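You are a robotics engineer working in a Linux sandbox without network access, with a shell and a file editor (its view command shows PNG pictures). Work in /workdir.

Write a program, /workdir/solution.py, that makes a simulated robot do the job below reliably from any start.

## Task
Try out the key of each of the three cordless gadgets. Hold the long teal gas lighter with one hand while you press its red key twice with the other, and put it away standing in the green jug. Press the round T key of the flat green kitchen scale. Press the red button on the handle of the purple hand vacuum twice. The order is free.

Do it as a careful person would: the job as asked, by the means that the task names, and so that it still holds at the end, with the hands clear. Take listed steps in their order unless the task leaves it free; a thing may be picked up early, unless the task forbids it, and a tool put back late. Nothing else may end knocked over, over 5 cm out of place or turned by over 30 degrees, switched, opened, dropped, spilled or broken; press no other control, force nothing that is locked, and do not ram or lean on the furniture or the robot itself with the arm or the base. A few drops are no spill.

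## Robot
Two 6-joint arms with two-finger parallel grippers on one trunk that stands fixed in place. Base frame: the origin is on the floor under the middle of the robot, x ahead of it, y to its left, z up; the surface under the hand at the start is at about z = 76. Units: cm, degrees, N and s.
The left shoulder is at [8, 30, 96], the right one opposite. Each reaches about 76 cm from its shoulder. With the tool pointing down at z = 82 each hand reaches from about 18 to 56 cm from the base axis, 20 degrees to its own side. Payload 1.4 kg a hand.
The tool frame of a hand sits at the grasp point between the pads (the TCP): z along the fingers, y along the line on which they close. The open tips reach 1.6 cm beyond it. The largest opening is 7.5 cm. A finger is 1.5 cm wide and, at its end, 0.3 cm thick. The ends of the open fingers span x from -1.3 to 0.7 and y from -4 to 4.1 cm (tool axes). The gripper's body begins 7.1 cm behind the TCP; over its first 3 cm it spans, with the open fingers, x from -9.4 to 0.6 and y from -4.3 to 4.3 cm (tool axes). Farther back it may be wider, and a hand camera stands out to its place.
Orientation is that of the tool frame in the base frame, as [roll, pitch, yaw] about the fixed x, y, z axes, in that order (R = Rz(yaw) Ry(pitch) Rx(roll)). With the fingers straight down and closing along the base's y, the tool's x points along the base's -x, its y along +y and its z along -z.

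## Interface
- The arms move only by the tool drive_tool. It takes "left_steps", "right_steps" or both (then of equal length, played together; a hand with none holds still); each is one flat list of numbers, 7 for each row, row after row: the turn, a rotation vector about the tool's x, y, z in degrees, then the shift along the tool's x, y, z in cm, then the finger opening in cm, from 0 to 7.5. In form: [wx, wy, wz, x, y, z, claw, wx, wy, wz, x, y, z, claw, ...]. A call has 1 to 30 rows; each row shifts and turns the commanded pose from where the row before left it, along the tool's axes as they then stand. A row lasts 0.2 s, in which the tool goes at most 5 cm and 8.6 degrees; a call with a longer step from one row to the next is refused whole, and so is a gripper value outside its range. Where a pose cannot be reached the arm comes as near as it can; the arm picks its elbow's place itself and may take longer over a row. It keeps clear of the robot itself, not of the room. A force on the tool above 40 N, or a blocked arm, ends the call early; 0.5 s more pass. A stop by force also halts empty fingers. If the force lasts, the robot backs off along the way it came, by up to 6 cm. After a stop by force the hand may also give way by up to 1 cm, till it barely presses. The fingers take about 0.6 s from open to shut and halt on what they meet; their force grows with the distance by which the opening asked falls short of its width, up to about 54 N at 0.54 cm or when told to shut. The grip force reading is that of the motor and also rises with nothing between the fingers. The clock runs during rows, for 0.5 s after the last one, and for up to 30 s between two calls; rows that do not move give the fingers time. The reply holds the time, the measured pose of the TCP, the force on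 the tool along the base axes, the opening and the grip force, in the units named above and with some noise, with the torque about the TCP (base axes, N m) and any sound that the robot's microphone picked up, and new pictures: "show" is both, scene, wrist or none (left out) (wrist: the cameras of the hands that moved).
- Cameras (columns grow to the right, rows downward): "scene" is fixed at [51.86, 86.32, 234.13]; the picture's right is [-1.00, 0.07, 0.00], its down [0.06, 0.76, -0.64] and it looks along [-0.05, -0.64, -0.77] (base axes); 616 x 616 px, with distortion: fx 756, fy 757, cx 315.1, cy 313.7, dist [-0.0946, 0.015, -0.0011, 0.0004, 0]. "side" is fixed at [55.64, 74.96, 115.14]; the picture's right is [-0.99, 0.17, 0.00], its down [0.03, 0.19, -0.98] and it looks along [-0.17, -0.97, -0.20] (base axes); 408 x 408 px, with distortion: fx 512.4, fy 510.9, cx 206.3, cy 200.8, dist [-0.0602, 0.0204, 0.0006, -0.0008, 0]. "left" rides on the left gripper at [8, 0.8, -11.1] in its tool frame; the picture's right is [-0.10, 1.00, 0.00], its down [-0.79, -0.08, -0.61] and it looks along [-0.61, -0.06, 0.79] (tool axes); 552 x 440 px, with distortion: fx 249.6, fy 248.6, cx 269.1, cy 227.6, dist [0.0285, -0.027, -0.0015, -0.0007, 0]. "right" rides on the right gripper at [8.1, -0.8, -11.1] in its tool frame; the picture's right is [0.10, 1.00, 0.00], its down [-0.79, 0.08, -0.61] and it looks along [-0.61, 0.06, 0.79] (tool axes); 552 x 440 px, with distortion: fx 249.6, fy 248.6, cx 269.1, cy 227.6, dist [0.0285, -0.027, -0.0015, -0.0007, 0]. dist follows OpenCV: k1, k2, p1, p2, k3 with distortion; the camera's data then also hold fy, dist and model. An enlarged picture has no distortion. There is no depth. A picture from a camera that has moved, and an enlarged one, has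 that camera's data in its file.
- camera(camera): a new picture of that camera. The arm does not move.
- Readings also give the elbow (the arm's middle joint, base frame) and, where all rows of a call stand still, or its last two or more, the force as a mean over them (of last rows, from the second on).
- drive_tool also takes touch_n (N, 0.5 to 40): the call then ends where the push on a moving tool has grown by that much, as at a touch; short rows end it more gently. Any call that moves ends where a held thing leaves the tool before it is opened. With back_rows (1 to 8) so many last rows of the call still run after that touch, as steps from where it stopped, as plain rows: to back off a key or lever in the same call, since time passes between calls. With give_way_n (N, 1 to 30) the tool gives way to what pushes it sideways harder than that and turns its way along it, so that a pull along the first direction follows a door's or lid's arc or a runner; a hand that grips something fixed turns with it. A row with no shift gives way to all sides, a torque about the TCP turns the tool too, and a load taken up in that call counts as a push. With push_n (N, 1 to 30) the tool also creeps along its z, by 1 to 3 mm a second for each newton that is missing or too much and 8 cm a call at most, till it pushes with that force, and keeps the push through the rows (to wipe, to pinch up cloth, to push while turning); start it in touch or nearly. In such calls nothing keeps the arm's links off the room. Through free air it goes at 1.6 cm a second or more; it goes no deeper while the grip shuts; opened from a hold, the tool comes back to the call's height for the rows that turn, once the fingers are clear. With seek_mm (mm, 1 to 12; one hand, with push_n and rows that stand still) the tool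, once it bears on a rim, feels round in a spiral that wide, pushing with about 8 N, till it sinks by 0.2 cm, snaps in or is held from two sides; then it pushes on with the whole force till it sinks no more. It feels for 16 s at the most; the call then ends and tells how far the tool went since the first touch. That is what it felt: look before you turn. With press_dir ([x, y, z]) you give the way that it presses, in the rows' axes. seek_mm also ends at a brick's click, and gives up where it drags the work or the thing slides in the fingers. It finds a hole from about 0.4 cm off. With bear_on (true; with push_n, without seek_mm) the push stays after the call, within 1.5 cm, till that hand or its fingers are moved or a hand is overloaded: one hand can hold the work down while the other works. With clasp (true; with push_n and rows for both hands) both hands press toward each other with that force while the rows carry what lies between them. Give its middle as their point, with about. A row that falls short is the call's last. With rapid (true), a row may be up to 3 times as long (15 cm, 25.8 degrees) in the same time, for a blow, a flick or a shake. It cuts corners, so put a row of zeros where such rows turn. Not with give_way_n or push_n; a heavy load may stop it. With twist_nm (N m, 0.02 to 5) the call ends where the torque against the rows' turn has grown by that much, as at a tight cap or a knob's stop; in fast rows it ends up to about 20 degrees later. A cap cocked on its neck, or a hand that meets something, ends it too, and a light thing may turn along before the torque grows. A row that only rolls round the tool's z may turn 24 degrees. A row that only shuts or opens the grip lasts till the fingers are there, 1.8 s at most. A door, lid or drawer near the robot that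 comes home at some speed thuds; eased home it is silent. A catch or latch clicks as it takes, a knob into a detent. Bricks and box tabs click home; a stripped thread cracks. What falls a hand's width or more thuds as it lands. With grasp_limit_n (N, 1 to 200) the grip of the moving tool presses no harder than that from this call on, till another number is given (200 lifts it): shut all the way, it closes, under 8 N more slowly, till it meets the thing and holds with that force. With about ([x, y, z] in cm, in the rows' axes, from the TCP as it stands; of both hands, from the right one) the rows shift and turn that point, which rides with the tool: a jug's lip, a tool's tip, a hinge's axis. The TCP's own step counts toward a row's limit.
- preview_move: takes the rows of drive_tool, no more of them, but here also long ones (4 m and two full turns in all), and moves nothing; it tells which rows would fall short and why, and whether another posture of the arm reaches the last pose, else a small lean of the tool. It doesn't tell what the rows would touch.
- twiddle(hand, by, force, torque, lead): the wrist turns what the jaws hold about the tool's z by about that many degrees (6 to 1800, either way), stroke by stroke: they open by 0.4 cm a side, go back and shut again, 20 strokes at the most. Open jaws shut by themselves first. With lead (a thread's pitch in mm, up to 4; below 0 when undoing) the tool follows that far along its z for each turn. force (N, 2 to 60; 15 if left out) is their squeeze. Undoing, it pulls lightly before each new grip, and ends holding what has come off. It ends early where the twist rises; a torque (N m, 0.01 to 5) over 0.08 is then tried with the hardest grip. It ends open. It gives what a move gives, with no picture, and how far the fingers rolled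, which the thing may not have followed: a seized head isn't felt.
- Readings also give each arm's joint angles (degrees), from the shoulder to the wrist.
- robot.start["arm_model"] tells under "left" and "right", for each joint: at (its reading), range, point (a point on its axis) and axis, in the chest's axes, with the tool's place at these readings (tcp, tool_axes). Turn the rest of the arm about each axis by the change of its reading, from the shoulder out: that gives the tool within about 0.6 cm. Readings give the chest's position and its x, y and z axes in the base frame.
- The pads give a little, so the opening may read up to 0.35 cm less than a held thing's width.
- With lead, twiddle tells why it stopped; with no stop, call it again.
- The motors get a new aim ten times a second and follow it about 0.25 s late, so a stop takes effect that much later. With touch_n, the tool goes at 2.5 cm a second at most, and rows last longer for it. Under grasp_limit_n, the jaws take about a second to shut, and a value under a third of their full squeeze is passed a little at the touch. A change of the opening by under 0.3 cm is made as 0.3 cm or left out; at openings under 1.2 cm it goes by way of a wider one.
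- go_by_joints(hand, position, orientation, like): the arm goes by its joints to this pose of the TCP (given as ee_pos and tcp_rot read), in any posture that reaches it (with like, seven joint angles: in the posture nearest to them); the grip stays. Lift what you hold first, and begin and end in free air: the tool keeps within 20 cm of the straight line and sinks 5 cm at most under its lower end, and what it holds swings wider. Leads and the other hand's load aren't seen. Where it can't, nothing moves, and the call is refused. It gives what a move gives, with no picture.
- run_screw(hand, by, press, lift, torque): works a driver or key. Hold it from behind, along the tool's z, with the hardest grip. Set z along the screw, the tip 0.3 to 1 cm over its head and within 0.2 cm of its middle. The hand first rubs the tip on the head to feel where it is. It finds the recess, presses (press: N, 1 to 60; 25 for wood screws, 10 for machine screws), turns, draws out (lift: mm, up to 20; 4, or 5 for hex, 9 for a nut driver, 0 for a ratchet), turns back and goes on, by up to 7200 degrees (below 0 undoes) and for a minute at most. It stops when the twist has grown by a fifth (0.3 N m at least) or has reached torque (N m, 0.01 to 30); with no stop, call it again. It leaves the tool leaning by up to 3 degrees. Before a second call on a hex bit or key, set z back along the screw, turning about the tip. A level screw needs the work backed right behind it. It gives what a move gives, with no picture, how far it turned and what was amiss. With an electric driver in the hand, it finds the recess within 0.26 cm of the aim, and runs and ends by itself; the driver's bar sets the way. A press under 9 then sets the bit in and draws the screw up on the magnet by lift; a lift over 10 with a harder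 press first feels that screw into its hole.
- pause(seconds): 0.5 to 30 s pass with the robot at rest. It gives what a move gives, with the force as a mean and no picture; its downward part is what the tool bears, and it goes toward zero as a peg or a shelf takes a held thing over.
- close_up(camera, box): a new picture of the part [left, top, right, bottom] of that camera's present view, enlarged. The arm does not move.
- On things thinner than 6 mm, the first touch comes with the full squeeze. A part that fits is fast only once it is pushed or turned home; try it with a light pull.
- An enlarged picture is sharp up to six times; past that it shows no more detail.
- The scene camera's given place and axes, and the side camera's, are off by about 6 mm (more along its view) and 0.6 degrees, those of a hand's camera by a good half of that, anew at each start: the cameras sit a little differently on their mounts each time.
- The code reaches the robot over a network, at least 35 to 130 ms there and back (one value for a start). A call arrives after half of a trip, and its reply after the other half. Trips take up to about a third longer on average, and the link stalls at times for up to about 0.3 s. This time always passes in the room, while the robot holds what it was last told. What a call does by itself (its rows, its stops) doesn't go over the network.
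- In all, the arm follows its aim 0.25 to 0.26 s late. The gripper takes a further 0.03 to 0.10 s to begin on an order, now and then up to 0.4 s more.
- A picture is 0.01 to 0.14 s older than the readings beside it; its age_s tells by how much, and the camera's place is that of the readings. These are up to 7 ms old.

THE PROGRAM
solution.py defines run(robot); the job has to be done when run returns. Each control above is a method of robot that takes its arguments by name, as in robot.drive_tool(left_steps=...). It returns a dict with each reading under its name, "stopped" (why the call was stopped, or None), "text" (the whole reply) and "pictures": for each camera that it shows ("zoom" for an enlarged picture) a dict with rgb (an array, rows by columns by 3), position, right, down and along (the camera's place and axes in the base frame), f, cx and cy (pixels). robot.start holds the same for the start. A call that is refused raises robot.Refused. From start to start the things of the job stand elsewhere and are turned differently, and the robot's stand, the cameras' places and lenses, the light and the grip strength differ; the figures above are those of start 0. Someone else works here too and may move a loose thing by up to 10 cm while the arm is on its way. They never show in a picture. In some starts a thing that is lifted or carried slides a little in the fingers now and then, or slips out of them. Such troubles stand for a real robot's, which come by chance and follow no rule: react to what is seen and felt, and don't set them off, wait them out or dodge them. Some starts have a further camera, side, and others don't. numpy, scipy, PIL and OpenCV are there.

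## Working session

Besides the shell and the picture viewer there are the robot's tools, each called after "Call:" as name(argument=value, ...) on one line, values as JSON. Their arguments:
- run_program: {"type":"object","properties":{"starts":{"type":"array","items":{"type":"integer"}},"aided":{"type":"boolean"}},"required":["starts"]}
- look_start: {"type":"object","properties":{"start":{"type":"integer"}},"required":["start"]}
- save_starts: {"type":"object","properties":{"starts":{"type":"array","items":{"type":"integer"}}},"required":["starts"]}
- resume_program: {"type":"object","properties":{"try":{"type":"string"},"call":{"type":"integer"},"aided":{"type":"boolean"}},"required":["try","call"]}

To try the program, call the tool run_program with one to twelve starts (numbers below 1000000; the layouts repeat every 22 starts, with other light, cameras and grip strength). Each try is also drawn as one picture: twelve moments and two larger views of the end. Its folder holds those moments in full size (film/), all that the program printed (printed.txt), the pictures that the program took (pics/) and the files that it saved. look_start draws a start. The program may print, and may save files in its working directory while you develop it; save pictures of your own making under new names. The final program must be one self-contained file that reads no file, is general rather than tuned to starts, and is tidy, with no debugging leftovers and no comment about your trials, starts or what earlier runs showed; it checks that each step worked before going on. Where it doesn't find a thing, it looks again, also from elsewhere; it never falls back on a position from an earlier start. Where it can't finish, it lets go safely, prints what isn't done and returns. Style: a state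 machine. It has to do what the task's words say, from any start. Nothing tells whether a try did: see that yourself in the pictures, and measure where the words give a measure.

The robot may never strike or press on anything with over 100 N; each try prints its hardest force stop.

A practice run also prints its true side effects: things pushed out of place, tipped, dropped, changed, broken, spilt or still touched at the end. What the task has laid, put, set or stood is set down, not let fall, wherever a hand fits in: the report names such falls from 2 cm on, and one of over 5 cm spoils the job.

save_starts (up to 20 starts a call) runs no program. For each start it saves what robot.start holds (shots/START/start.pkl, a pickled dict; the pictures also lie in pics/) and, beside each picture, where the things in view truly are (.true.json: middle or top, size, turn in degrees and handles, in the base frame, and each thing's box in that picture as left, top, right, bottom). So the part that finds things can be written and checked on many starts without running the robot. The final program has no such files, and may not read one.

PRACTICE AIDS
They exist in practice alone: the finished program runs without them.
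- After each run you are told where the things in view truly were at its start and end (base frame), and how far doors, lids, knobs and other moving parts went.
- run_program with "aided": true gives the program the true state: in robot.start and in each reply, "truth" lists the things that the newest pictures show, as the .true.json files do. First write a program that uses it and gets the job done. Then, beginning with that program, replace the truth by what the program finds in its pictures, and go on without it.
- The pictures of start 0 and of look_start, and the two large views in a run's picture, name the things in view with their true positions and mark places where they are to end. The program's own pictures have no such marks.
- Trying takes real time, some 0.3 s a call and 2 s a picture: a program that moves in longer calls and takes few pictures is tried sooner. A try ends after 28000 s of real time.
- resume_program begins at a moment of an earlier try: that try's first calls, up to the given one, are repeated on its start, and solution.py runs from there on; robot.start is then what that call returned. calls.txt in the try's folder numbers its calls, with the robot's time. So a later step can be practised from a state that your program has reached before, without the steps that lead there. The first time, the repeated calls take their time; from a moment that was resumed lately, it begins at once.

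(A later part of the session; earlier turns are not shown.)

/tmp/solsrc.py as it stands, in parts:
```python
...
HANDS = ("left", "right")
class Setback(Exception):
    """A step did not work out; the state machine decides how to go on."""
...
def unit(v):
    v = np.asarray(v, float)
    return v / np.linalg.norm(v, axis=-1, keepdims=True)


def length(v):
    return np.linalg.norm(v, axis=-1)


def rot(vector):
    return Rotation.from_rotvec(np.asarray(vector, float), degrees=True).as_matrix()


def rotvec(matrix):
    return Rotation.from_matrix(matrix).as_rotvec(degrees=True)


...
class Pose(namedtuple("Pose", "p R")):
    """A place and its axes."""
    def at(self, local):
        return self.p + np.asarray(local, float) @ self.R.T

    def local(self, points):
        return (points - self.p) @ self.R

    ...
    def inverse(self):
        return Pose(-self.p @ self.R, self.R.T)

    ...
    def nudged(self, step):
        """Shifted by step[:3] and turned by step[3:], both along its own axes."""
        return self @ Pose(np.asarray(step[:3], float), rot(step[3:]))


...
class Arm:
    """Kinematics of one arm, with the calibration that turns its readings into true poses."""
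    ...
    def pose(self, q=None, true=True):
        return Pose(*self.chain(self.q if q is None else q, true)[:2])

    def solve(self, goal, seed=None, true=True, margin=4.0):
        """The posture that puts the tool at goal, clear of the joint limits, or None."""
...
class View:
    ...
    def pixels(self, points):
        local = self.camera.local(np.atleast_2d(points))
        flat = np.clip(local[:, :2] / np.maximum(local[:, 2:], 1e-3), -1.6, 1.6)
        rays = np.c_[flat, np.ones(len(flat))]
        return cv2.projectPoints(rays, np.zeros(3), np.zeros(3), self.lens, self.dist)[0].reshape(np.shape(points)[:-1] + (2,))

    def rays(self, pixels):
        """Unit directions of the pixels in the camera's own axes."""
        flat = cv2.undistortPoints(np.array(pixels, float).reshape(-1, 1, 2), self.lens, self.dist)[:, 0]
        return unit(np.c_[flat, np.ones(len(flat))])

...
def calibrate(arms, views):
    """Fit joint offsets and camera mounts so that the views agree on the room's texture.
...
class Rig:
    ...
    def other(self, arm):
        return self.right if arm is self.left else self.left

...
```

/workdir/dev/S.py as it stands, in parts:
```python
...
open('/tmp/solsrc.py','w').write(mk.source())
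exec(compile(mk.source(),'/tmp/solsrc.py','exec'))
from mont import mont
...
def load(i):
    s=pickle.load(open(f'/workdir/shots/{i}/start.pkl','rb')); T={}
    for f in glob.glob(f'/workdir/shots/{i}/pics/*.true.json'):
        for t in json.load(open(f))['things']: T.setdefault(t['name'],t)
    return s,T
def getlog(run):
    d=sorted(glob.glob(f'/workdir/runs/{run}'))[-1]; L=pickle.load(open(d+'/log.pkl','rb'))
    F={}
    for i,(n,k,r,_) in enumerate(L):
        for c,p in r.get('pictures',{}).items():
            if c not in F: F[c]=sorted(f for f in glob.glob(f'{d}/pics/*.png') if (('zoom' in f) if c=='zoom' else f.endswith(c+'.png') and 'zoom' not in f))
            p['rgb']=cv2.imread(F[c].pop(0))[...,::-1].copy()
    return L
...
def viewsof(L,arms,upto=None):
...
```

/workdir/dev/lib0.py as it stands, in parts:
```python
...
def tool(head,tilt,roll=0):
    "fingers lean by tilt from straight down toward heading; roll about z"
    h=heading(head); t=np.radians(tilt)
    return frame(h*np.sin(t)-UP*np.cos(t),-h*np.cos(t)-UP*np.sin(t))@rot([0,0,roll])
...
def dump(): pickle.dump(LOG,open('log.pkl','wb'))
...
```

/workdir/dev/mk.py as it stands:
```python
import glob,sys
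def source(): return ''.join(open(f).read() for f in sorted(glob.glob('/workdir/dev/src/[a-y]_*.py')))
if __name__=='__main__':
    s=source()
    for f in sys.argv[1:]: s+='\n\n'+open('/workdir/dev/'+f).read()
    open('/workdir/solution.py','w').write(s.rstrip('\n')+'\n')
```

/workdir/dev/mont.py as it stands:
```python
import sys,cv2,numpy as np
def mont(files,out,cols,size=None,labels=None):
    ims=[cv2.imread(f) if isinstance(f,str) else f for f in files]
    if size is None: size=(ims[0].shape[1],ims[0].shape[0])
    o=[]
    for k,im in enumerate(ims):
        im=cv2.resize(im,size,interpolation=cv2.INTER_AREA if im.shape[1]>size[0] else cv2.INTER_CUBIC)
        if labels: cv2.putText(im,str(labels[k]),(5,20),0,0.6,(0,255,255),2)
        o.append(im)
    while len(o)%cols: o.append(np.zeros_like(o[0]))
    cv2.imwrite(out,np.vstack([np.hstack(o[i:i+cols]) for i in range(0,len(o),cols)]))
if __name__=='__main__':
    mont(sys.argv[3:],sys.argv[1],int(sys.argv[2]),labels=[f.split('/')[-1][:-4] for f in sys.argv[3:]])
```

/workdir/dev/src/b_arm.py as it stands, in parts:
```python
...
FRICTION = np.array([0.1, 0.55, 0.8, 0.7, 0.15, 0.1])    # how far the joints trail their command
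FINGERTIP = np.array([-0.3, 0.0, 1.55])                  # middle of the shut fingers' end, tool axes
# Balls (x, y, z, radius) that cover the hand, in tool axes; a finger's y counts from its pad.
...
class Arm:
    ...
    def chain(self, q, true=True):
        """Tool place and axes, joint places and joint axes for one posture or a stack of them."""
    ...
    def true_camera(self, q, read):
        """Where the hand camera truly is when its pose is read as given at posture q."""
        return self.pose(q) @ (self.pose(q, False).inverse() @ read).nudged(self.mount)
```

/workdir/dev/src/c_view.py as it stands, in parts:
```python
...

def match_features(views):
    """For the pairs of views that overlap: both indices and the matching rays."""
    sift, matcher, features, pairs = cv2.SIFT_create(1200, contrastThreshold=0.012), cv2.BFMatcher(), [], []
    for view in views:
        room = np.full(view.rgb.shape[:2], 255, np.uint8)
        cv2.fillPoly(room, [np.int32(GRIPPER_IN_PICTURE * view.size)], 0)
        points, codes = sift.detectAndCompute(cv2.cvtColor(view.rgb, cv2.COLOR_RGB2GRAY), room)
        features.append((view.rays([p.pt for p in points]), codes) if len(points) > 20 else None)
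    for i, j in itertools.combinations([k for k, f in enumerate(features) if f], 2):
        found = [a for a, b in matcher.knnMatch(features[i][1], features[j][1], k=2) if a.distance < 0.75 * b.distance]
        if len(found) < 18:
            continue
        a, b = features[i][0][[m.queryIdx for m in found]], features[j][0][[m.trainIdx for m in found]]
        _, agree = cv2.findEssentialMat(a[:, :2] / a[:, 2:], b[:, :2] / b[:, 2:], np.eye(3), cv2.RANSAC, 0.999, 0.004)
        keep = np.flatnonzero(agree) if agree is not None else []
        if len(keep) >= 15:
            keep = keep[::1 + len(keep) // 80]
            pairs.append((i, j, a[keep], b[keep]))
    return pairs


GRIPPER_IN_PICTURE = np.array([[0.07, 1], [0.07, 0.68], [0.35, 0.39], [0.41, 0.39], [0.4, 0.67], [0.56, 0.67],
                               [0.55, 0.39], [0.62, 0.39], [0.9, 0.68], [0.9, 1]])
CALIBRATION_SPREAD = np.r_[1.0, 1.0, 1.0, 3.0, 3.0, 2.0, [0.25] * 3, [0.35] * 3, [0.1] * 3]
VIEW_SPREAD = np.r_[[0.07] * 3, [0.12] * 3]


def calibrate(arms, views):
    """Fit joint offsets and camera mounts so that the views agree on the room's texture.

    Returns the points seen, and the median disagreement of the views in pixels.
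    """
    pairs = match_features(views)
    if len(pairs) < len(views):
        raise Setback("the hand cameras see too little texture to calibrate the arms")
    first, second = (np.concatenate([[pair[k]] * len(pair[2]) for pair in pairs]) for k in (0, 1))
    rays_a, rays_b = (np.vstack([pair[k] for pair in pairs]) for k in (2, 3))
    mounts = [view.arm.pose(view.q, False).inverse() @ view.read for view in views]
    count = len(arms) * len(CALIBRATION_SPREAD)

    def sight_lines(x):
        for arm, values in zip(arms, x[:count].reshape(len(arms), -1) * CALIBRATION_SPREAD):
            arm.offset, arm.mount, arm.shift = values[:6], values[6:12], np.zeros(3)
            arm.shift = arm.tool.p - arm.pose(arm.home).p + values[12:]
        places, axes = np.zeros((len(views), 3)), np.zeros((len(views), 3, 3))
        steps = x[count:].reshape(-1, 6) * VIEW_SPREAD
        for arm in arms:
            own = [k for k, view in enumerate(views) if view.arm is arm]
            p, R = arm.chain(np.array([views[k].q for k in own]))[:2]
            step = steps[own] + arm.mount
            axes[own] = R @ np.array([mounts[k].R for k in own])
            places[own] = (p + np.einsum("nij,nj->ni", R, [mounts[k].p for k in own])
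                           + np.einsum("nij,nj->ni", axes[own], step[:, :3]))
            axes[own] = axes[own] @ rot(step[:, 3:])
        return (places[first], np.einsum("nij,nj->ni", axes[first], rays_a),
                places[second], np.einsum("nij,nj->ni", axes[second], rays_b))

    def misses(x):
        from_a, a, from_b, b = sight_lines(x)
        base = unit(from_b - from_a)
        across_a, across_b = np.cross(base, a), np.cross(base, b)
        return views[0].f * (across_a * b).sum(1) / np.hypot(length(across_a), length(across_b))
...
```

View /workdir/dev/m1.png

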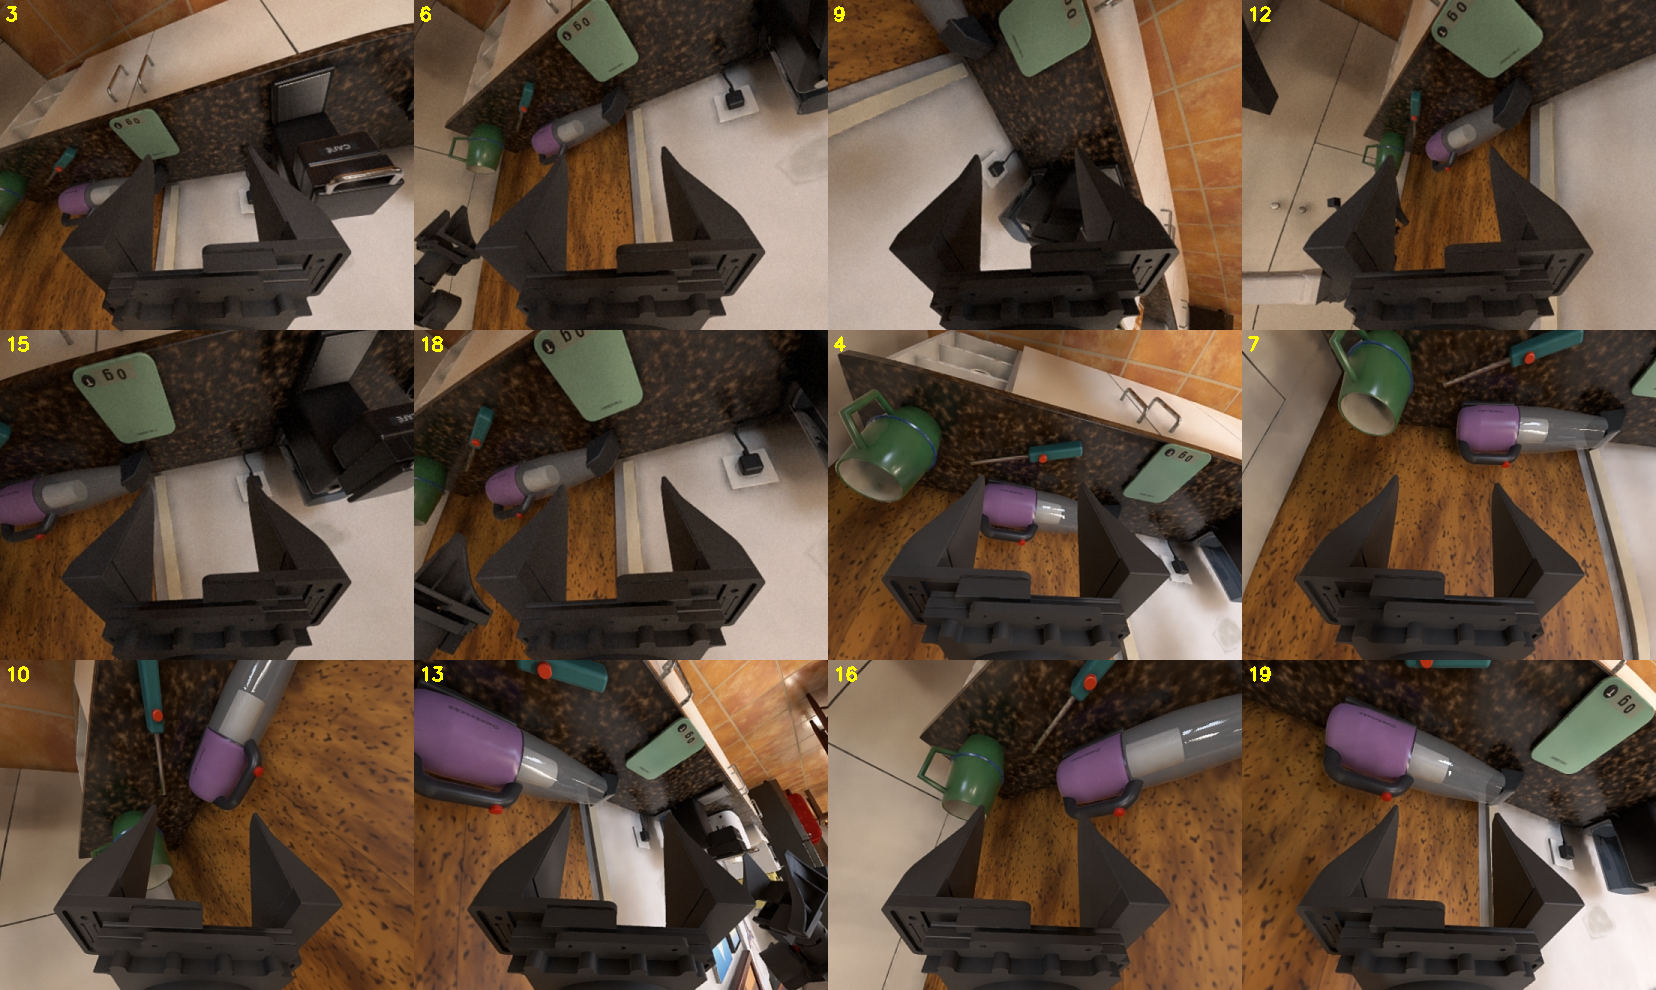

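```bash
cd /workdir; cat > dev/t2.py <<'EOF'
from S import *
def tips(views):
    g=np.max([cv2.GaussianBlur(v.rgb.max(2),(3,3),0.6) for v in views],0).astype(np.float32); out=[]
    v=views[0]; a=v.arm; nominal=a.pose(v.q,False).inverse()@v.read
    for s in(-1,1):
        l=nominal.local(np.array([0.2,s*3.9,1.55])); u=(v.lens@(l/l[2]))[:2]; x0,y0=np.int32(u)-25
        c=cv2.resize(g[y0:y0+50,x0:x0+50],None,fx=4,fy=4,interpolation=cv2.INTER_CUBIC)
        th=(np.percentile(c,8)+np.percentile(c[:60],30))/2; n,lab,st,_=cv2.connectedComponentsWithStats((c<th).astype(np.uint8)); k=1+st[1:,4].argmax()
        yy,xx=np.nonzero(lab==k); t=yy<=yy.min()+4; out.append([x0+(xx[t].mean()+.5)/4-.5,y0+(yy.min())/4-.5])
    return np.array(out),g
def tri(obs):
    A=np.zeros((3,3));b=np.zeros(3)
    for p,d in obs: M=np.eye(3)-np.outer(d,d); A+=M; b+=M@p
    return np.linalg.solve(A,b)
if __name__=='__main__':
  G=[]
  for st in(0,3,10,14,27,31):
    L=getlog(f'007_start{st}'); s,T=load(st); arms=[Arm(L[0][2],h) for h in HANDS]; V=list(viewsof(L,arms).values())
    pts,m=calibrate(arms,V); z=pts[abs(pts[:,2]-76)<2.5,2]; print(st,'m%.2f z%.2f'%(m,np.median(z)))
    for a in arms:
        vs=[v for v in V if v.arm is a]; t,g=tips(vs); v=vs[0]; G.append(cv2.cvtColor(g[150:260,170:380].astype(np.uint8),cv2.COLOR_GRAY2BGR))
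        out=[]
        for cam in (a.pose(v.q).inverse()@v.camera, a.pose(v.q,False).inverse()@v.read):
            r=v.rays(t)@cam.R.T; P=cam.p+r*(1.55-cam.p[2])/r[:,2:]; out.append(np.r_[P.mean(0)[:2],P[1,1]-P[0,1]])
        e=[]
        for n,dz in(('lighter trigger',.05),('hand vacuum power button',0)):
            X=np.array(T[n]['centre'])+[0,0,dz]; o=[]
            for v in vs:
                h=cv2.cvtColor(v.rgb,cv2.COLOR_RGB2HSV); mk=(((h[...,0]<8)|(h[...,0]>172))&(h[...,1]>170)&(h[...,2]>70)).astype(np.uint8)
                k,lab,stt,cen=cv2.connectedComponentsWithStats(mk); u=v.pixels(X)
                for c in range(1,k):
                    if length(cen[c]-u)<10 and stt[c,4]>0.5*np.pi*(0.7*250/length(X-v.camera.p))**2 and 12<u[1]: o.append((v.camera.p,v.camera.R@v.rays(cen[c])[0]))
            e.append(np.mean([(p+d*((X-p)@d)-X) for p,d in o],0) if o else None)
        print(' ',a.hand[0],'tip cal',out[0],'nom',out[1],'mount',a.mount[:3],'err',*e)
  mont(G,'dev/m1.png',4,(420,220)); print(L[3][2]['taken'],L[3][2]['text'])
EOF
python3 dev/t2.py
```

```text
0 m0.08 z75.96
  l tip cal [0.6  0.17 7.93] nom [0.79 0.14 7.81] mount [ 0.05  0.19 -0.12] err [0.43 0.11 0.07] [ 0.51  0.43 -0.12]
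  r tip cal [0.82 0.62 6.83] nom [0.83 0.64 6.41] mount [ 0.02  0.15 -0.94] err [0.13 0.31 0.03] [-0.07  0.49 -0.12]
3 m0.11 z76.16
  l tip cal [0.34 0.09 8.2 ] nom [ 0.4  -0.23  8.04] mount [ 0.24  0.06 -0.28] err [-0.15  0.18 -0.32] [ 0.19  0.59 -1.1 ]
  r tip cal [0.38 0.06 8.07] nom [0.43 0.25 8.  ] mount [-0.23  0.07 -0.11] err None None
10 m0.09 z76.22
  l tip cal [0.59 0.15 8.04] nom [0.9  0.36 8.1 ] mount [-0.16  0.16  0.28] err [-0.84 -0.52  0.14] [-0.96 -0.73  0.12]
  r tip cal [ 0.3  -0.01  8.13] nom [ 0.49 -0.07  8.06] mount [-0.08  0.19 -0.  ] err [-0.18  0.35  0.12] [-0.14  0.38 -0.12]
14 m0.15 z75.76
  l tip cal [ 0.72 -0.04  7.75] nom [0.65 0.11 7.46] mount [-0.17  0.07 -0.6 ] err [ 0.01  0.44 -0.56] [ 0.19  0.71 -1.27]
  r tip cal [ 0.42 -0.05  8.27] nom [ 0.67 -0.3   8.61] mount [0.22 0.1  0.73] err [-0.24  0.75  0.1 ] [-0.09  1.49  0.39]
27 m0.12 z76.26
  l tip cal [ 0.5  -0.07  7.99] nom [ 1.06 -0.32  7.58] mount [ 0.24  0.55 -0.45] err [-0.98  0.18 -0.58] [-0.56  0.42 -1.75]
  r tip cal [0.47 0.03 8.  ] nom [ 0.56 -0.13  7.69] mount [ 0.15  0.07 -0.54] err [-0.79  1.05 -0.42] [-0.14  1.24 -0.33]
31 m0.08 z75.99
  l tip cal [0.6  0.11 7.76] nom [ 0.46 -0.18  7.31] mount [ 0.27  0.   -0.97] err [0.25 0.08 0.04] [ 0.13  0.33 -0.46]
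  r tip cal [ 0.27 -0.06  8.17] nom [ 0.7  -0.38  8.15] mount [0.18 0.32 0.24] err [0.01 0.25 0.13] [-0.01  0.01 -0.03]
 taken
```

View /workdir/dev/m1.png

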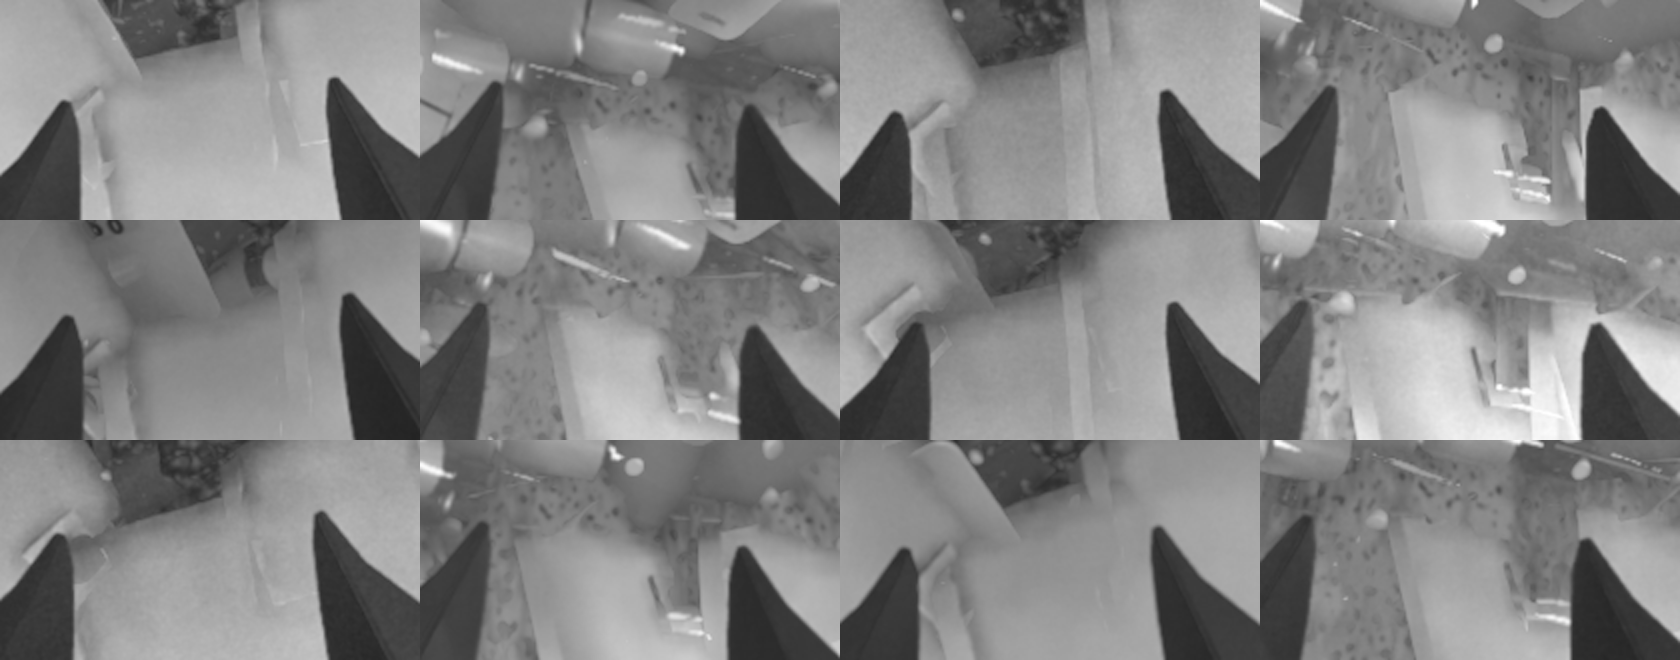

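```bash
cd /workdir; cat > dev/t3.py <<'EOF'
from t2 import *
for st in(3,10,31):
    L=getlog(f'007_start{st}'); arms=[Arm(L[0][2],h) for h in HANDS]; V=list(viewsof(L,arms).values())
    for a in arms:
        vs=[v for v in V if v.arm is a]; t,g=tips(vs); v=vs[0]; cam=a.pose(v.q,False).inverse()@v.read
        def pl(u): r=v.rays(u)@cam.R.T; return (cam.p+r*(1.55-cam.p[2])/r[:,2:])[:,:2]
        for s,u in zip((-1,1),t):
            x0,y0=np.int32(u)-[45,10]; c=g[y0:y0+55,x0:x0+90]; th=(np.percentile(c,15)+np.percentile(c[:10],30))/2
            yy,xx=np.nonzero(c<th); P=(pl(np.c_[xx+x0,yy+y0])-pl(u))*[1,s]
            print(st,a.hand[0],s,*[(lambda k:np.percentile(P[k,1],[0,100]) if k.any() else None)(abs(P[:,0]-x)<0.06) for x in(-.1,-.4,-.8,-1.5,-2.2,-3)])
EOF
python3 dev/t3.py
```

```text
3 l -1 [-0.13  0.16] [-0.18  0.51] [-0.14  0.8 ] [-0.02  1.54] [0.15 2.17] [0.3 3.2]
3 l 1 [-0.16  0.13] [-0.14  0.32] [-0.18  0.65] [-0.09  1.13] [0.01 1.7 ] [0.12 2.43]
3 r -1 [-0.15  2.17] [-0.13  0.34] [-0.17  0.66] [-0.07  1.14] [0.03 1.64] [0.07 2.43]
3 r 1 [-0.09  0.23] [-0.13  0.49] [-0.14  0.86] [-0.04  1.6 ] [0.14 2.29] [0.34 3.31]
10 l -1 [-0.13  0.16] [-0.12  0.49] [-0.13  0.85] [-0.09  1.55] [-0.3  2.3] [0.22 3.38]
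10 l 1 [-0.18  0.16] [-0.15  0.36] [-0.18  0.74] [-0.13  1.29] [-0.01  1.92] [0.11 2.78]
10 r -1 [-0.14  0.09] [-0.12  0.29] [-0.15  0.61] [-0.1  1.1] [0.  1.6] [0.12 2.39]
10 r 1 [-0.13  0.24] [-0.12  0.44] [-0.15  0.87] [-0.02  1.53] [0.14 2.27] [0.35 3.39]
31 l -1 [-0.1   0.19] [-0.14  0.46] [-0.35  0.82] [-0.    1.47] [0.17 2.2 ] [0.32 3.29]
31 l 1 [-0.15  0.13] [-0.14  0.38] [-0.12  0.57] [-0.09  1.03] [-0.    1.64] [0.09 2.41]
31 r -1 [-0.18  0.21] [-0.16  0.47] [-0.13  0.74] [-0.07  1.29] [0.05 1.87] [0.18 2.79]
31 r 1 [-0.13  0.17] [-0.14  0.5 ] [-0.09  0.86] [-0.05  1.51] [0.12 2.24] [0.32 3.17]
```

```bash
cd /workdir; python3 - <<'EOF'
s=open('dev/src/c_view.py').read()
a=s.index("def match_features")
s=s[:a]+'''GRIPPER_IN_PICTURE = np.array([[0.07, 1], [0.07, 0.68], [0.35, 0.39], [0.41, 0.39], [0.4, 0.67], [0.56, 0.67],
                               [0.55, 0.39], [0.62, 0.39], [0.9, 0.68], [0.9, 1]])
# A finger's end as its camera sees it, from the apex round; y counts from the pad.
FINGER_OUTLINE = np.array([[0.5, 0.2, 1.55], [0.5, 0.32, 1.55], [0.7, 0.55, -0.83], [0.7, 0.99, -2.28],
                           [-1.45, 0, 0.3], [-0.3, 0.04, 1.55], [0.5, 0.08, 1.55]])
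# Likely sizes of an arm's errors: joint offsets, camera shift, camera turn, base shift.
ARM_SPREAD = np.r_[1.0, 1.0, 1.0, 3.0, 3.0, 2.0, 0.25, 0.25, 0.5, [0.35] * 3, [0.1] * 3]
VIEW_SPREAD = np.r_[[0.07] * 3, [0.12] * 3]


def match_features(views):
    """Spots of texture that two views share: the views' indices and the two rays of each."""
    sift, matcher, features, pairs = cv2.SIFT_create(1200, contrastThreshold=0.012), cv2.BFMatcher(), {}, []
    for k, view in enumerate(views):
        room = np.full(view.rgb.shape[:2], 255, np.uint8)
        cv2.fillPoly(room, [np.int32(GRIPPER_IN_PICTURE * view.size)], 0)
        points, codes = sift.detectAndCompute(cv2.cvtColor(view.rgb, cv2.COLOR_RGB2GRAY), room)
        if len(points) > 20:
            features[k] = view.rays([p.pt for p in points]), codes
    for i, j in itertools.combinations(features, 2):
        found = [a for a, b in matcher.knnMatch(features[i][1], features[j][1], k=2) if a.distance < 0.75 * b.distance]
        if len(found) < 18:
            continue
        a, b = features[i][0][[m.queryIdx for m in found]], features[j][0][[m.trainIdx for m in found]]
        _, agree = cv2.findEssentialMat(a[:, :2] / a[:, 2:], b[:, :2] / b[:, 2:], np.eye(3), cv2.RANSAC, 0.999, 0.004)
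        keep = np.flatnonzero(agree) if agree is not None else []
        if len(keep) >= 15:
            keep = keep[::1 + len(keep) // 80]
            pairs.append((np.full(len(keep), i), np.full(len(keep), j), a[keep], b[keep]))
    if len(pairs) < len(views):
        raise Setback("the hand cameras see too little texture to calibrate the arms")
    return [np.concatenate(part) for part in zip(*pairs)]


def find_fingertips(views):
    """The apexes of a hand's open fingers in tool axes, and their rays in that hand's camera.

    The fingers stand still in the pictures, so they stay dark where all backgrounds are laid over each other.
    """
    view, arm, scale = views[0], views[0].arm, 3
    brightest = np.log(np.max([v.rgb.max(2) for v in views], 0) + np.float32(10))
    apexes, pixels = [], []
    for side in (-1, 1):
        outline = (FINGER_OUTLINE + [0, arm.gap / 2, 0]) * [1, side, 1]
        corners = view.pixels(arm.pose(view.q).at(outline))
        left, top = np.int32(corners[0]) - 40
        patch = cv2.resize(brightest[top:top + 90, left:left + 80], None, fx=scale, fy=scale)
        wedge = np.zeros((50 * scale, 40 * scale), np.float32)
        cv2.fillPoly(wedge, [np.int32(16 * scale * (corners - corners[0] + 20))], 1, shift=4)
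        edges = cv2.GaussianBlur(wedge, (0, 0), 2.5 * scale) - cv2.GaussianBlur(wedge, (0, 0), 0.6 * scale)
        best = cv2.minMaxLoc(cv2.matchTemplate(patch, edges - edges.mean(), cv2.TM_CCORR))[3]
        apexes.append(outline[0])
        pixels.append((np.array(best) + 0.5) / scale - 0.5 + 20 + [left, top])
    return np.array(apexes), view.rays(pixels)


def calibrate(arms, views):
    """Fit the arms' joint offsets and camera mounts; return the height of the worktop.

    The views have to agree on the room's texture, the worktop has to be level, and each camera has to see
    its own fingertips where they are.
    """
    first, second, rays_a, rays_b = match_features(views)
    own = {arm: [k for k, view in enumerate(views) if view.arm is arm] for arm in arms}
    tips = {arm: find_fingertips([views[k] for k in own[arm]]) for arm in arms}
    mounts = {view.arm: view.arm.pose(view.q, False).inverse() @ view.read for view in views}
    count, f = len(arms) * len(ARM_SPREAD), views[0].f

    def errors(x, level):
        """In pixels: how the rays miss each other, the level and the fingertips. Also where they meet."""
        places, axes, at_tips = np.zeros((len(views), 3)), np.zeros((len(views), 3, 3)), []
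        steps = x[count:-1].reshape(-1, 6) * VIEW_SPREAD
        for arm, values in zip(arms, x[:count].reshape(len(arms), -1) * ARM_SPREAD):
            arm.offset, arm.mount, arm.shift = values[:6], values[6:12], np.zeros(3)
            arm.shift = arm.tool.p - arm.pose(arm.home).p + values[12:]
            camera, mine = mounts[arm].nudged(arm.mount), own[arm]
            p, R = arm.chain(np.array([views[k].q for k in mine]))[:2]
            places[mine], axes[mine] = p + R @ camera.p + steps[mine, :3], rot(steps[mine, 3:]) @ R @ camera.R
            at_tips.append(f * (unit(camera.local(tips[arm][0])) - tips[arm][1]).ravel())
        a, b = np.einsum("nij,nj->ni", axes[first], rays_a), np.einsum("nij,nj->ni", axes[second], rays_b)
        base, normal = places[second] - places[first], np.cross(a, b)
        missing = f * (base * normal).sum(1) / np.hypot(length(np.cross(base, a)), length(np.cross(base, b)))
        reach = (np.cross(base, b) * normal).sum(1) / (normal * normal).sum(1)
        heights = places[first, 2] + reach * a[:, 2]
        off_level = f * length(normal) * (heights - level - x[-1]) / np.maximum(places[first, 2] - level, 5) / 2
        return np.r_[missing, np.where(a[:, 2] < -0.3, off_level, 99), np.ravel(at_tips)], heights

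    x, level = np.zeros(count + 6 * len(views) + 1), 0.0
    for turn, tolerance in enumerate((20, 10, 5, 2.5, 1.2, 1.2, 0.8, 0.6, 0.4, 0.4, 0.4)):
        if turn == 5:
            heights = errors(x, level)[1]
            levels = arms[0].tool.p[2] - np.arange(4, 25, 0.25)
            level = levels[(np.abs(heights - levels[:, None]) < 0.75).sum(1).argmax()]
        error = errors(x, level)[0]
        J = np.array([errors(x + step, level)[0] - error for step in 1e-3 * np.eye(len(x))]).T / 1e-3
        weight = 1 / (tolerance ** 2 + error ** 2)
        weight[len(first):2 * len(first)] *= (turn >= 5) * (np.abs(error[len(first):2 * len(first)]) < 3 * tolerance)
        x -= np.linalg.solve((J.T * weight) @ J + np.eye(len(x)), (J.T * weight) @ error + x)
    if np.median(np.abs(errors(x, level)[0][:len(first)])) > 0.5:
        raise Setback("the hand cameras' views do not agree")
    for view in views:
        view.camera = view.arm.true_camera(view.q, view.read)
    calibrate.dbg = x, errors(x, level)[0], first, second
    return level + x[-1]


'''
open('dev/src/c_view.py','w').write(s)
s=open('dev/src/b_arm.py').read()
s=s.replace("FINGERTIP = np.array([-0.3, 0.0, 1.55]) ","FINGERTIP = np.array([0.0, 0.0, 1.55])  ")
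open('dev/src/b_arm.py','w').write(s)
EOF
cat > dev/t4.py <<'EOF'
from t2 import *
def marks(V,T):
    out={}
    for n,dz in(('lighter trigger',.1),('hand vacuum power button',0.05)):
        X=np.array(T[n]['centre'])+[0,0,dz]; o=[]
        for v in V:
            h=cv2.cvtColor(v.rgb,cv2.COLOR_RGB2HSV); mk=(((h[...,0]<8)|(h[...,0]>172))&(h[...,1]>150)&(h[...,2]>70)).astype(np.uint8)
            k,lab,stt,cen=cv2.connectedComponentsWithStats(mk); u=v.pixels(X)
            for c in range(1,k):
                if length(cen[c]-u)<12 and stt[c,4]>0.4*np.pi*(0.7*250/length(X-v.camera.p))**2 and 14<u[1]: o.append((v.camera.p,v.camera.R@v.rays(cen[c])[0],v.arm.hand))
        if len(o)<2: continue
        Y=tri([x[:2] for x in o]); e={h:[p+d*((Y-p)@d)-Y for p,d,g in o if g==h] for h in HANDS}
        out[n]=(Y-X,*[np.mean(length(np.array(e[h]))) if e[h] else 0 for h in HANDS])
    return out
if __name__=='__main__':
  for run in sys.argv[1:]:
   for d in sorted(glob.glob('runs/'+run+'*')):
    st=int(d.split('start')[1]); L=getlog(d[5:]); s,T=load(st); arms=[Arm(L[0][2],h) for h in HANDS]; V=list(viewsof(L,arms).values())[:12]
    t=time.time(); z=calibrate(arms,V); x,e,f,g=calibrate.dbg; lr=sum(V[i].arm is not V[j].arm for i,j in zip(f,g))
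    print(st,'t%.1f z%.2f'%(time.time()-t,z),'n',len(f),'lr',lr,'viewsd',x[30:-1].reshape(-1,6).std(0),'tip %.2f'%abs(e[-12:]).max(),*[(k[0],v[0],round(float(v[1]),2),round(float(v[2]),2)) for k,v in marks(V,T).items()])
    print('    ',*[np.r_[a.offset,a.mount] for a in arms])
EOF
python3 dev/t4.py 007 | sed 's/array//g'
```

```text
0 t3.1 z76.12 n 1675 lr 45 viewsd [0.37 0.59 0.54 0.69 0.68 1.1 ] tip 0.99 ('l', ([ 0.25,  0.12, -0.01]), 0.21, 0.18) ('h', ([ 0.24,  0.34, -0.19]), 0.19, 0.18)
     [-0.16 -0.   -0.19 -0.52  1.35  1.56 -0.06  0.21 -0.02 -0.01 -0.07 -0.12] [ 0.36 -0.35 -0.05  5.55  0.24  2.33 -0.03  0.16 -0.91 -0.02 -0.35 -0.4 ]
10 t2.8 z76.31 n 1430 lr 0 viewsd [0.45 0.65 0.21 0.75 0.57 1.01] tip 0.29 ('l', ([-0.76, -0.2 ,  0.53]), 0.28, 0.35) ('h', ([-1.43,  0.08,  0.55]), 0.29, 0.33)
     [ 0.    0.21 -0.18  0.99 -3.98 -1.89 -0.26  0.27  0.49 -0.29 -0.04  0.15] [-0.   -0.63  0.43  0.75 -0.71 -2.38 -0.05 -0.    0.13  0.09  0.38  0.1 ]
14 t3.5 z76.37 n 1621 lr 226 viewsd [0.66 0.67 0.79 1.45 0.66 1.03] tip 0.28 ('l', ([-0.59,  0.68,  0.38]), 0.3, 0.32) ('h', ([-1.  ,  1.22,  0.16]), 0.38, 0.51)
     [ 0.2   0.51  0.32  0.12 -0.61 -0.04 -0.1   0.15 -0.75  0.02 -0.02 -0.05] [ 3.02 -1.35 -0.97  1.15 -1.63 -2.06  0.21  0.05  1.13 -0.08  0.04 -0.28]
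27 t3.0 z76.40 n 1689 lr 194 viewsd [0.93 0.86 0.88 1.66 1.2  1.09] tip 1.41
     [ 2.72  1.5   0.62  0.81  0.16 -2.45  0.32  0.5  -0.5  -0.28  0.23 -0.02] [ 3.43 -1.33  0.16  1.69 -0.29  1.37  0.06  0.06 -0.47 -0.26  0.08 -0.21]
3 t3.5 z76.12 n 1504 lr 123 viewsd [0.58 0.4  0.5  1.45 0.7  0.96] tip 2.95 ('l', ([-0.23,  0.93, -0.16]), 0.17, 0.0) ('h', ([-0.3 ,  1.52, -0.83]), 0.16, 0.0)
     [-0.52  1.46  0.34 -1.24 -1.2   1.56  0.19 -0.14 -0.23 -0.01  0.48  0.06] [ 2.45 -0.95 -0.56  0.52  0.41 -3.45 -0.25  0.03 -0.02  0.14  0.03  0.27]
31 t3.4 z76.21 n 1591 lr 22 viewsd [0.42 0.62 0.48 0.81 0.42 0.96] tip 0.93 ('l', ([0.06, 0.21, 0.11]), 0.17, 0.22) ('h', ([ 0.06,  0.14, -0.31]), 0.08, 0.12)
     [ 0.12  0.28  0.11  0.14  2.16 -5.09  0.11  0.04 -1.22  0.11  0.15 -0.06] [-0.29 -0.07 -0.67  0.27 -1.47  0.33  0.23  0.15  0.4  -0.19  0.34  0.05]
```

```bash
cd /workdir; cat > dev/t5.py <<'EOF'
from t2 import *
import os
def landmarks(V,T):
    o=[]
    for i,v in enumerate(V):
        h=cv2.cvtColor(v.rgb,cv2.COLOR_RGB2HSV); mk=(((h[...,0]<8)|(h[...,0]>172))&(h[...,1]>140)&(h[...,2]>60)).astype(np.uint8)
        k,lab,stt,cen=cv2.connectedComponentsWithStats(mk)
        for n,dz in(('lighter trigger',.05),('hand vacuum power button',0.0)):
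            X=np.array(T[n]['centre'])+[0,0,dz]; u=v.pixels(X); A=np.pi*(0.7*250/length(X-v.camera.p))**2
            c=[c for c in range(1,k) if length(cen[c]-u)<22 and 2.2*A>stt[c,4]>0.5*A and 14<cen[c][1]]
            if len(c)==1: o.append((i,X,v.rays(cen[c[0]])[0]))
        X=np.array(T['kitchen scale tare button']['centre'])+[0,0,0.05]; u=v.pixels(X); A=np.pi*(0.95*250/length(X-v.camera.p))**2
        g=((h[...,0]>35)&(h[...,0]<85)&(h[...,1]>35)&(h[...,2]>70)).astype(np.uint8); cs,hi=cv2.findContours(g,cv2.RETR_CCOMP,cv2.CHAIN_APPROX_NONE); best=[]
        for c,hh in zip(cs,hi[0]):
            a=cv2.contourArea(c)
            if hh[3]>=0 and 0.5*A<a<1.7*A and a>0.93*cv2.contourArea(cv2.convexHull(c)):
                m=cv2.moments(c); c=np.array([m['m10'],m['m01']])/m['m00']
                if length(c-u)<20: best.append(c)
        if len(best)==1: o.append((i,X,v.rays(best[0])[0]))
    return o
def data(d):
    st=int(d.split('start')[1]); f='/tmp/'+d[5:]+'.pkl'
    L=getlog(d[5:]); s,T=load(st); arms=[Arm(L[0][2],h) for h in HANDS]; V=list(viewsof(L,arms).values())[:12]
    if not os.path.exists(f):
        z=calibrate(arms,V); pickle.dump((match_features(V),landmarks(V,T),[find_fingertips([v for v in V if v.arm is a]) for a in arms]),open(f,'wb'))
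    return (st,arms,V,*pickle.load(open(f,'rb')))
def ba(d):
    "free camera poses"
    st,arms,V,(first,second,ra,rb),LM,tp=data(d); z=calibrate(arms,V)
    p0=np.array([v.camera.p for v in V]); R0=np.array([v.camera.R for v in V]); li=[l[0] for l in LM]; LX=np.array([l[1] for l in LM]); LR=np.array([l[2] for l in LM]); n=len(first)
    def err(x):
        x=x.reshape(-1,6); P=p0+x[:,:3]; A=rot(x[:,3:])@R0
        a,b=np.einsum("nij,nj->ni",A[first],ra),np.einsum("nij,nj->ni",A[second],rb); base,normal=P[second]-P[first],np.cross(a,b)
        mis=250*(base*normal).sum(1)/np.hypot(length(np.cross(base,a)),length(np.cross(base,b))); reach=(np.cross(base,b)*normal).sum(1)/(normal*normal).sum(1)
        h=P[first,2]+reach*a[:,2]; off=250*length(normal)*(h-76)/(P[first,2]-76)/2
        return np.r_[mis,np.where(a[:,2]<-.3,off,99),(250*(unit(LX-P[li])-np.einsum('nij,nj->ni',A[li],LR))).ravel()]
    x=np.zeros(72)
    for tol in(5,3,2,1.2,.8,.6,.4,.4,.3,.3,.3):
        e=err(x); J=np.array([err(x+s)-e for s in 1e-4*np.eye(72)]).T/1e-4; w=1/(tol**2+e**2); w[n:2*n]*=abs(e[n:2*n])<3*tol; w[2*n:]=1/(0.5**2+(e[2*n:]/2)**2)
        H=(J.T*w)@J+0.3*np.eye(72); x-=np.linalg.solve(H,(J.T*w)@e+0.3*x)
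    x=x.reshape(-1,6); sd=np.sqrt(np.diag(np.linalg.inv(H))).reshape(-1,6)
    print(st,'LM',len(LM),'res %.2f'%np.median(abs(e[2*n:])),'sd',sd[::2].mean(0),sd[1::2].mean(0))
    return [Pose(p,R) for p,R in zip(p0+x[:,:3],rot(x[:,3:])@R0)],H
if __name__=='__main__':
  for d in sorted(glob.glob('runs/'+sys.argv[1]+'*')): pickle.dump(ba(d),open('/tmp/ba_'+d[5:]+'.pkl','wb'))
EOF
sed -i 's/^exec(compile/__name__,_n="S",__name__\nexec(compile/' dev/S.py; python3 dev/t5.py 007
cat > dev/t6.py <<'EOF'
from t5 import *
for d in sorted(glob.glob('runs/'+sys.argv[1]+'*')):
    st,arms,V,_,LM,tp=data(d); C,H=pickle.load(open('/tmp/ba_'+d[5:]+'.pkl','rb')); Sg=np.linalg.inv(H)
    for ai,a in enumerate(arms):
        idx=[k for k,v in enumerate(V) if v.arm is a]; ii=np.array([6*k+j for k in idx for j in range(6)])
        W=np.linalg.cholesky(np.linalg.inv(Sg[np.ix_(ii,ii)]+np.diag(np.tile([.05]*3+[.08]*3,6))**2)).T
        def res(x,use):
            x=x*use; a.offset,a.mount,a.shift=x[:6],x[6:12],x[12:15]; o=[]
            for k in idx:
                c=a.true_camera(V[k].q,V[k].read); B=rot([*x[15:17],0]); c=Pose(a.shoulder+B@(c.p-a.shoulder),B@c.R); o+=[*(c.p-C[k].p),*rotvec(c.R@C[k].R.T)]
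            cam=(a.pose(V[idx[0]].q,False).inverse()@V[idx[0]].read).nudged(a.mount)
            return np.r_[W@o,250*(unit(cam.local(tp[ai][0]))-tp[ai][1]).ravel()/.7,x/np.r_[[3]*6,.3,.3,.6,[.4]*3,[3]*3,2,2]]
        for use in([1]*15+[0]*2,):
            f=least_squares(res,np.zeros(17),args=(np.array(use),)); x=f.x; a.offset=x[:6]; a.shift=np.zeros(3)
            print(st,a.hand[0],'chi %.1f'%(2*f.cost),'dq',x[:6],'m',x[6:9],'sh',x[12:15],'tie',a.tool.p-a.pose(a.home).p)
EOF
python3 dev/t6.py 007
```

```text
0 LM 11 res 0.10 sd [0.25 0.27 0.2  0.14 0.15 0.25] [0.13 0.14 0.12 0.13 0.16 0.25]
10 LM 12 res 0.08 sd [0.28 0.27 0.22 0.2  0.21 0.33] [0.18 0.19 0.13 0.17 0.23 0.33]
14 LM 10 res 0.22 sd [0.28 0.25 0.19 0.14 0.16 0.34] [0.13 0.18 0.12 0.12 0.16 0.34]
27 LM 9 res 0.29 sd [0.19 0.2  0.22 0.16 0.17 0.22] [0.14 0.14 0.13 0.12 0.2  0.23]
3 LM 10 res 0.34 sd [0.31 0.32 0.2  0.14 0.18 0.33] [0.16 0.19 0.14 0.13 0.19 0.33]
31 LM 11 res 0.16 sd [0.2  0.18 0.19 0.18 0.19 0.2 ] [0.18 0.15 0.15 0.13 0.24 0.26]
0 l chi 57.4 dq [ 0.57 -0.02  0.23 -0.97  1.34  1.28] m [-0.09  0.27 -0.22] sh [ 0.25 -0.17 -0.08] tie [-0.28  0.05  0.14]
0 r chi 61.5 dq [-0.3   0.23 -0.55  5.49  0.64  2.49] m [-0.08  0.19 -1.02] sh [ 1.57  0.2  -0.26] tie [ 2.01  0.16 -0.58]
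10 l chi 52.5 dq [-0.86  0.02  0.09  0.8  -4.11 -2.27] m [-0.33  0.22  0.42] sh [ 0.58  0.81 -0.27] tie [ 0.37  0.51 -0.04]
10 r chi 47.3 dq [-0.08 -0.44  1.17 -0.17 -0.67 -2.52] m [-0.08  0.02  0.05] sh [ 0.36 -0.31  0.38] tie [0.51 0.04 0.17]
14 l chi 144.5 dq [ 1.22  0.59 -0.48  0.37 -1.14  0.54] m [-0.2   0.2  -0.83] sh [1.67 1.37 0.1 ] tie [-0.01  1.09  0.13]
14 r chi 121.3 dq [ 2.16 -0.33 -1.74  1.78 -1.76 -2.11] m [ 0.33 -0.01  1.07] sh [ 0.23 -2.71 -0.94] tie [-0.19 -1.63 -0.93]
27 l chi 392.5 dq [ 1.78  0.06  2.08 -0.34 -0.8  -2.01] m [ 0.28  0.48 -0.6 ] sh [2.5  1.22 1.04] tie [1.02 1.09 0.77]
27 r chi 168.4 dq [ 3.14 -0.81 -1.59  2.94 -0.27  1.8 ] m [ 0.12  0.06 -0.54] sh [ 0.65 -3.51 -1.63] tie [-1.69 -1.16 -1.17]
3 l chi 456.9 dq [ 1.02 -0.7   2.05 -1.86 -1.61  1.65] m [ 0.07 -0.14 -0.59] sh [2.15 0.95 0.16] tie [0.26 1.19 0.46]
3 r chi 418.8 dq [ 0.23 -0.63  2.3  -2.14  0.25 -4.26] m [-0.37  0.09 -0.19] sh [-0.89 -0.42  0.96] tie [0.07 0.05 0.57]
31 l chi 66.9 dq [ 0.44  0.35  0.05 -0.05  2.02 -5.19] m [ 0.15  0.08 -1.32] sh [-0.01 -0.44  0.15] tie [ 0.03 -0.72  0.18]
31 r chi 99.0 dq [-0.36  0.71 -2.36  1.19 -1.39  0.03] m [0.24 0.13 0.36] sh [-0.45 -0.29 -0.24] tie [-0.68 -0.19 -0.51]
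```

```bash
cd /workdir; cat > dev/t7.py <<'EOF'
from t5 import *
for d in('runs/007_start27','runs/007_start14'):
    st,arms,V,(f,s,ra,rb),LM,tp=data(d)
    for a in arms: calibrate([a],[v for v in V if v.arm is a]) if a.hand=='right' else None
    for a in arms[:1]: a.offset*=0;a.mount*=0;a.shift*=0
    for v in V: v.camera=v.arm.true_camera(v.q,v.read)
    o=[]
    for i,j in sorted(set(zip(f,s))):
        k=(f==i)&(s==j); a=ra[k]@V[i].camera.R.T; b=rb[k]@V[j].camera.R.T; base=V[j].camera.p-V[i].camera.p; n=np.cross(a,b)
        mis=250*(n@base)/np.hypot(length(np.cross(base,a)),length(np.cross(base,b))); X=V[i].camera.p+a*((np.cross(base,b)*n).sum(1)/(n*n).sum(1))[:,None]
        o.append('%d-%d n%d m%.1f z%s'%(i,j,k.sum(),np.median(abs(mis)),np.percentile(X[:,2],[15,85]).round().astype(int)))
    print(st,'; '.join(o))
g=np.stack(np.meshgrid(np.arange(-70,35,1/8),np.arange(38,78,1/8))[::-1]+(np.full((320,840),76.),) if False else [*np.meshgrid(np.arange(-70,35,1/8),np.arange(38,78,1/8))[::-1],np.full((320,840),76.)],-1)
ims=[]
for k in(1,8):
    u=V[k].pixels(g.reshape(-1,3)).reshape(320,840,2).astype(np.float32); ims.append(cv2.convertScaleAbs(cv2.remap(bgr(V[k]),u,None,cv2.INTER_LINEAR),alpha=2))
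mont(ims,'dev/m1.png',1)
EOF
python3 dev/t7.py
```

```text
27 0-2 n33 m3.6 z[75 77]; 0-4 n25 m1.0 z[74 75]; 0-6 n22 m4.6 z[ 80 107]; 0-8 n35 m0.5 z[73 75]; 0-9 n28 m49.0 z[ 94 202]; 0-10 n19 m11.4 z[ 77 170]; 1-3 n63 m0.9 z[73 78]; 1-5 n38 m0.3 z[76 76]; 1-7 n42 m0.8 z[76 78]; 1-9 n42 m0.1 z[76 76]; 1-11 n69 m0.7 z[75 76]; 2-4 n44 m4.1 z[76 78]; 2-6 n55 m2.4 z[76 79]; 2-8 n61 m1.4 z[78 82]; 2-9 n17 m53.7 z[ 96 130]; 2-10 n59 m0.4 z[71 80]; 3-5 n65 m0.7 z[75 86]; 3-7 n55 m1.2 z[80 90]; 3-9 n79 m0.3 z[75 84]; 3-11 n53 m0.5 z[73 86]; 4-6 n34 m6.9 z[77 79]; 4-8 n51 m1.2 z[74 76]; 4-9 n44 m40.1 z[120 155]; 4-10 n53 m4.0 z[77 84]; 5-7 n41 m0.1 z[76 94]; 5-9 n67 m0.5 z[77 92]; 5-11 n45 m0.5 z[77 92]; 6-7 n17 m15.0 z[76 95]; 6-8 n52 m4.1 z[78 80]; 6-9 n29 m60.6 z[ 74 144]; 6-10 n79 m3.6 z[76 78]; 6-11 n17 m1.0 z[76 79]; 7-9 n37 m0.2 z[77 87]; 7-11 n49 m0.4 z[76 77]; 8-9 n22 m111.9 z[108 119]; 8-10 n79 m0.2 z[79 80]; 9-11 n49 m0.6 z[77 89]; 10-11 n20 m3.5 z[77 80]
14 0-2 n45 m0.2 z[68 74]; 0-3 n22 m34.3 z[ 82 192]; 0-4 n26 m0.3 z[ 76 124]; 0-6 n22 m2.0 z[72 75]; 0-7 n29 m92.6 z[76 90]; 0-8 n41 m2.0 z[75 77]; 0-9 n21 m32.0 z[ 72 139]; 0-10 n29 m0.9 z[73 76]; 0-11 n21 m19.9 z[40 78]; 1-2 n15 m6.3 z[59 85]; 1-3 n44 m0.4 z[ 75 117]; 1-5 n43 m0.3 z[76 76]; 1-7 n19 m0.8 z[77 92]; 1-9 n43 m0.2 z[76 76]; 1-11 n35 m1.4 z[75 79]; 2-4 n50 m1.2 z[78 79]; 2-6 n60 m0.2 z[78 81]; 2-7 n16 m5.7 z[76 84]; 2-8 n63 m0.5 z[77 78]; 2-10 n75 m0.5 z[73 80]; 3-5 n58 m0.1 z[75 85]; 3-7 n34 m1.4 z[80 88]; 3-9 n68 m0.1 z[76 82]; 3-11 n59 m0.5 z[73 88]; 4-6 n25 m0.8 z[78 79]; 4-8 n66 m0.3 z[78 79]; 4-9 n15 m46.8 z[116 127]; 4-10 n62 m1.6 z[78 84]; 4-11 n15 m11.0 z[  2 133]; 5-7 n29 m50.5 z[ 91 105]; 5-9 n55 m0.3 z[76 89]; 5-11 n55 m0.3 z[77 90]; 6-8 n49 m0.7 z[78 79]; 6-10 n55 m1.1 z[78 80]; 7-9 n18 m0.3 z[77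 90]; 7-11 n49 m0.2 z[76 78]; 8-9 n19 m23.9 z[103 114]; 8-10 n77 m0.3 z[76 78]; 8-11 n16 m55.2 z[ 77 108]; 9-10 n18 m56.3 z[111 130]; 9-11 n41 m0.5 z[77 91]; 10-11 n19 m31.1 z[ 81 145]
```

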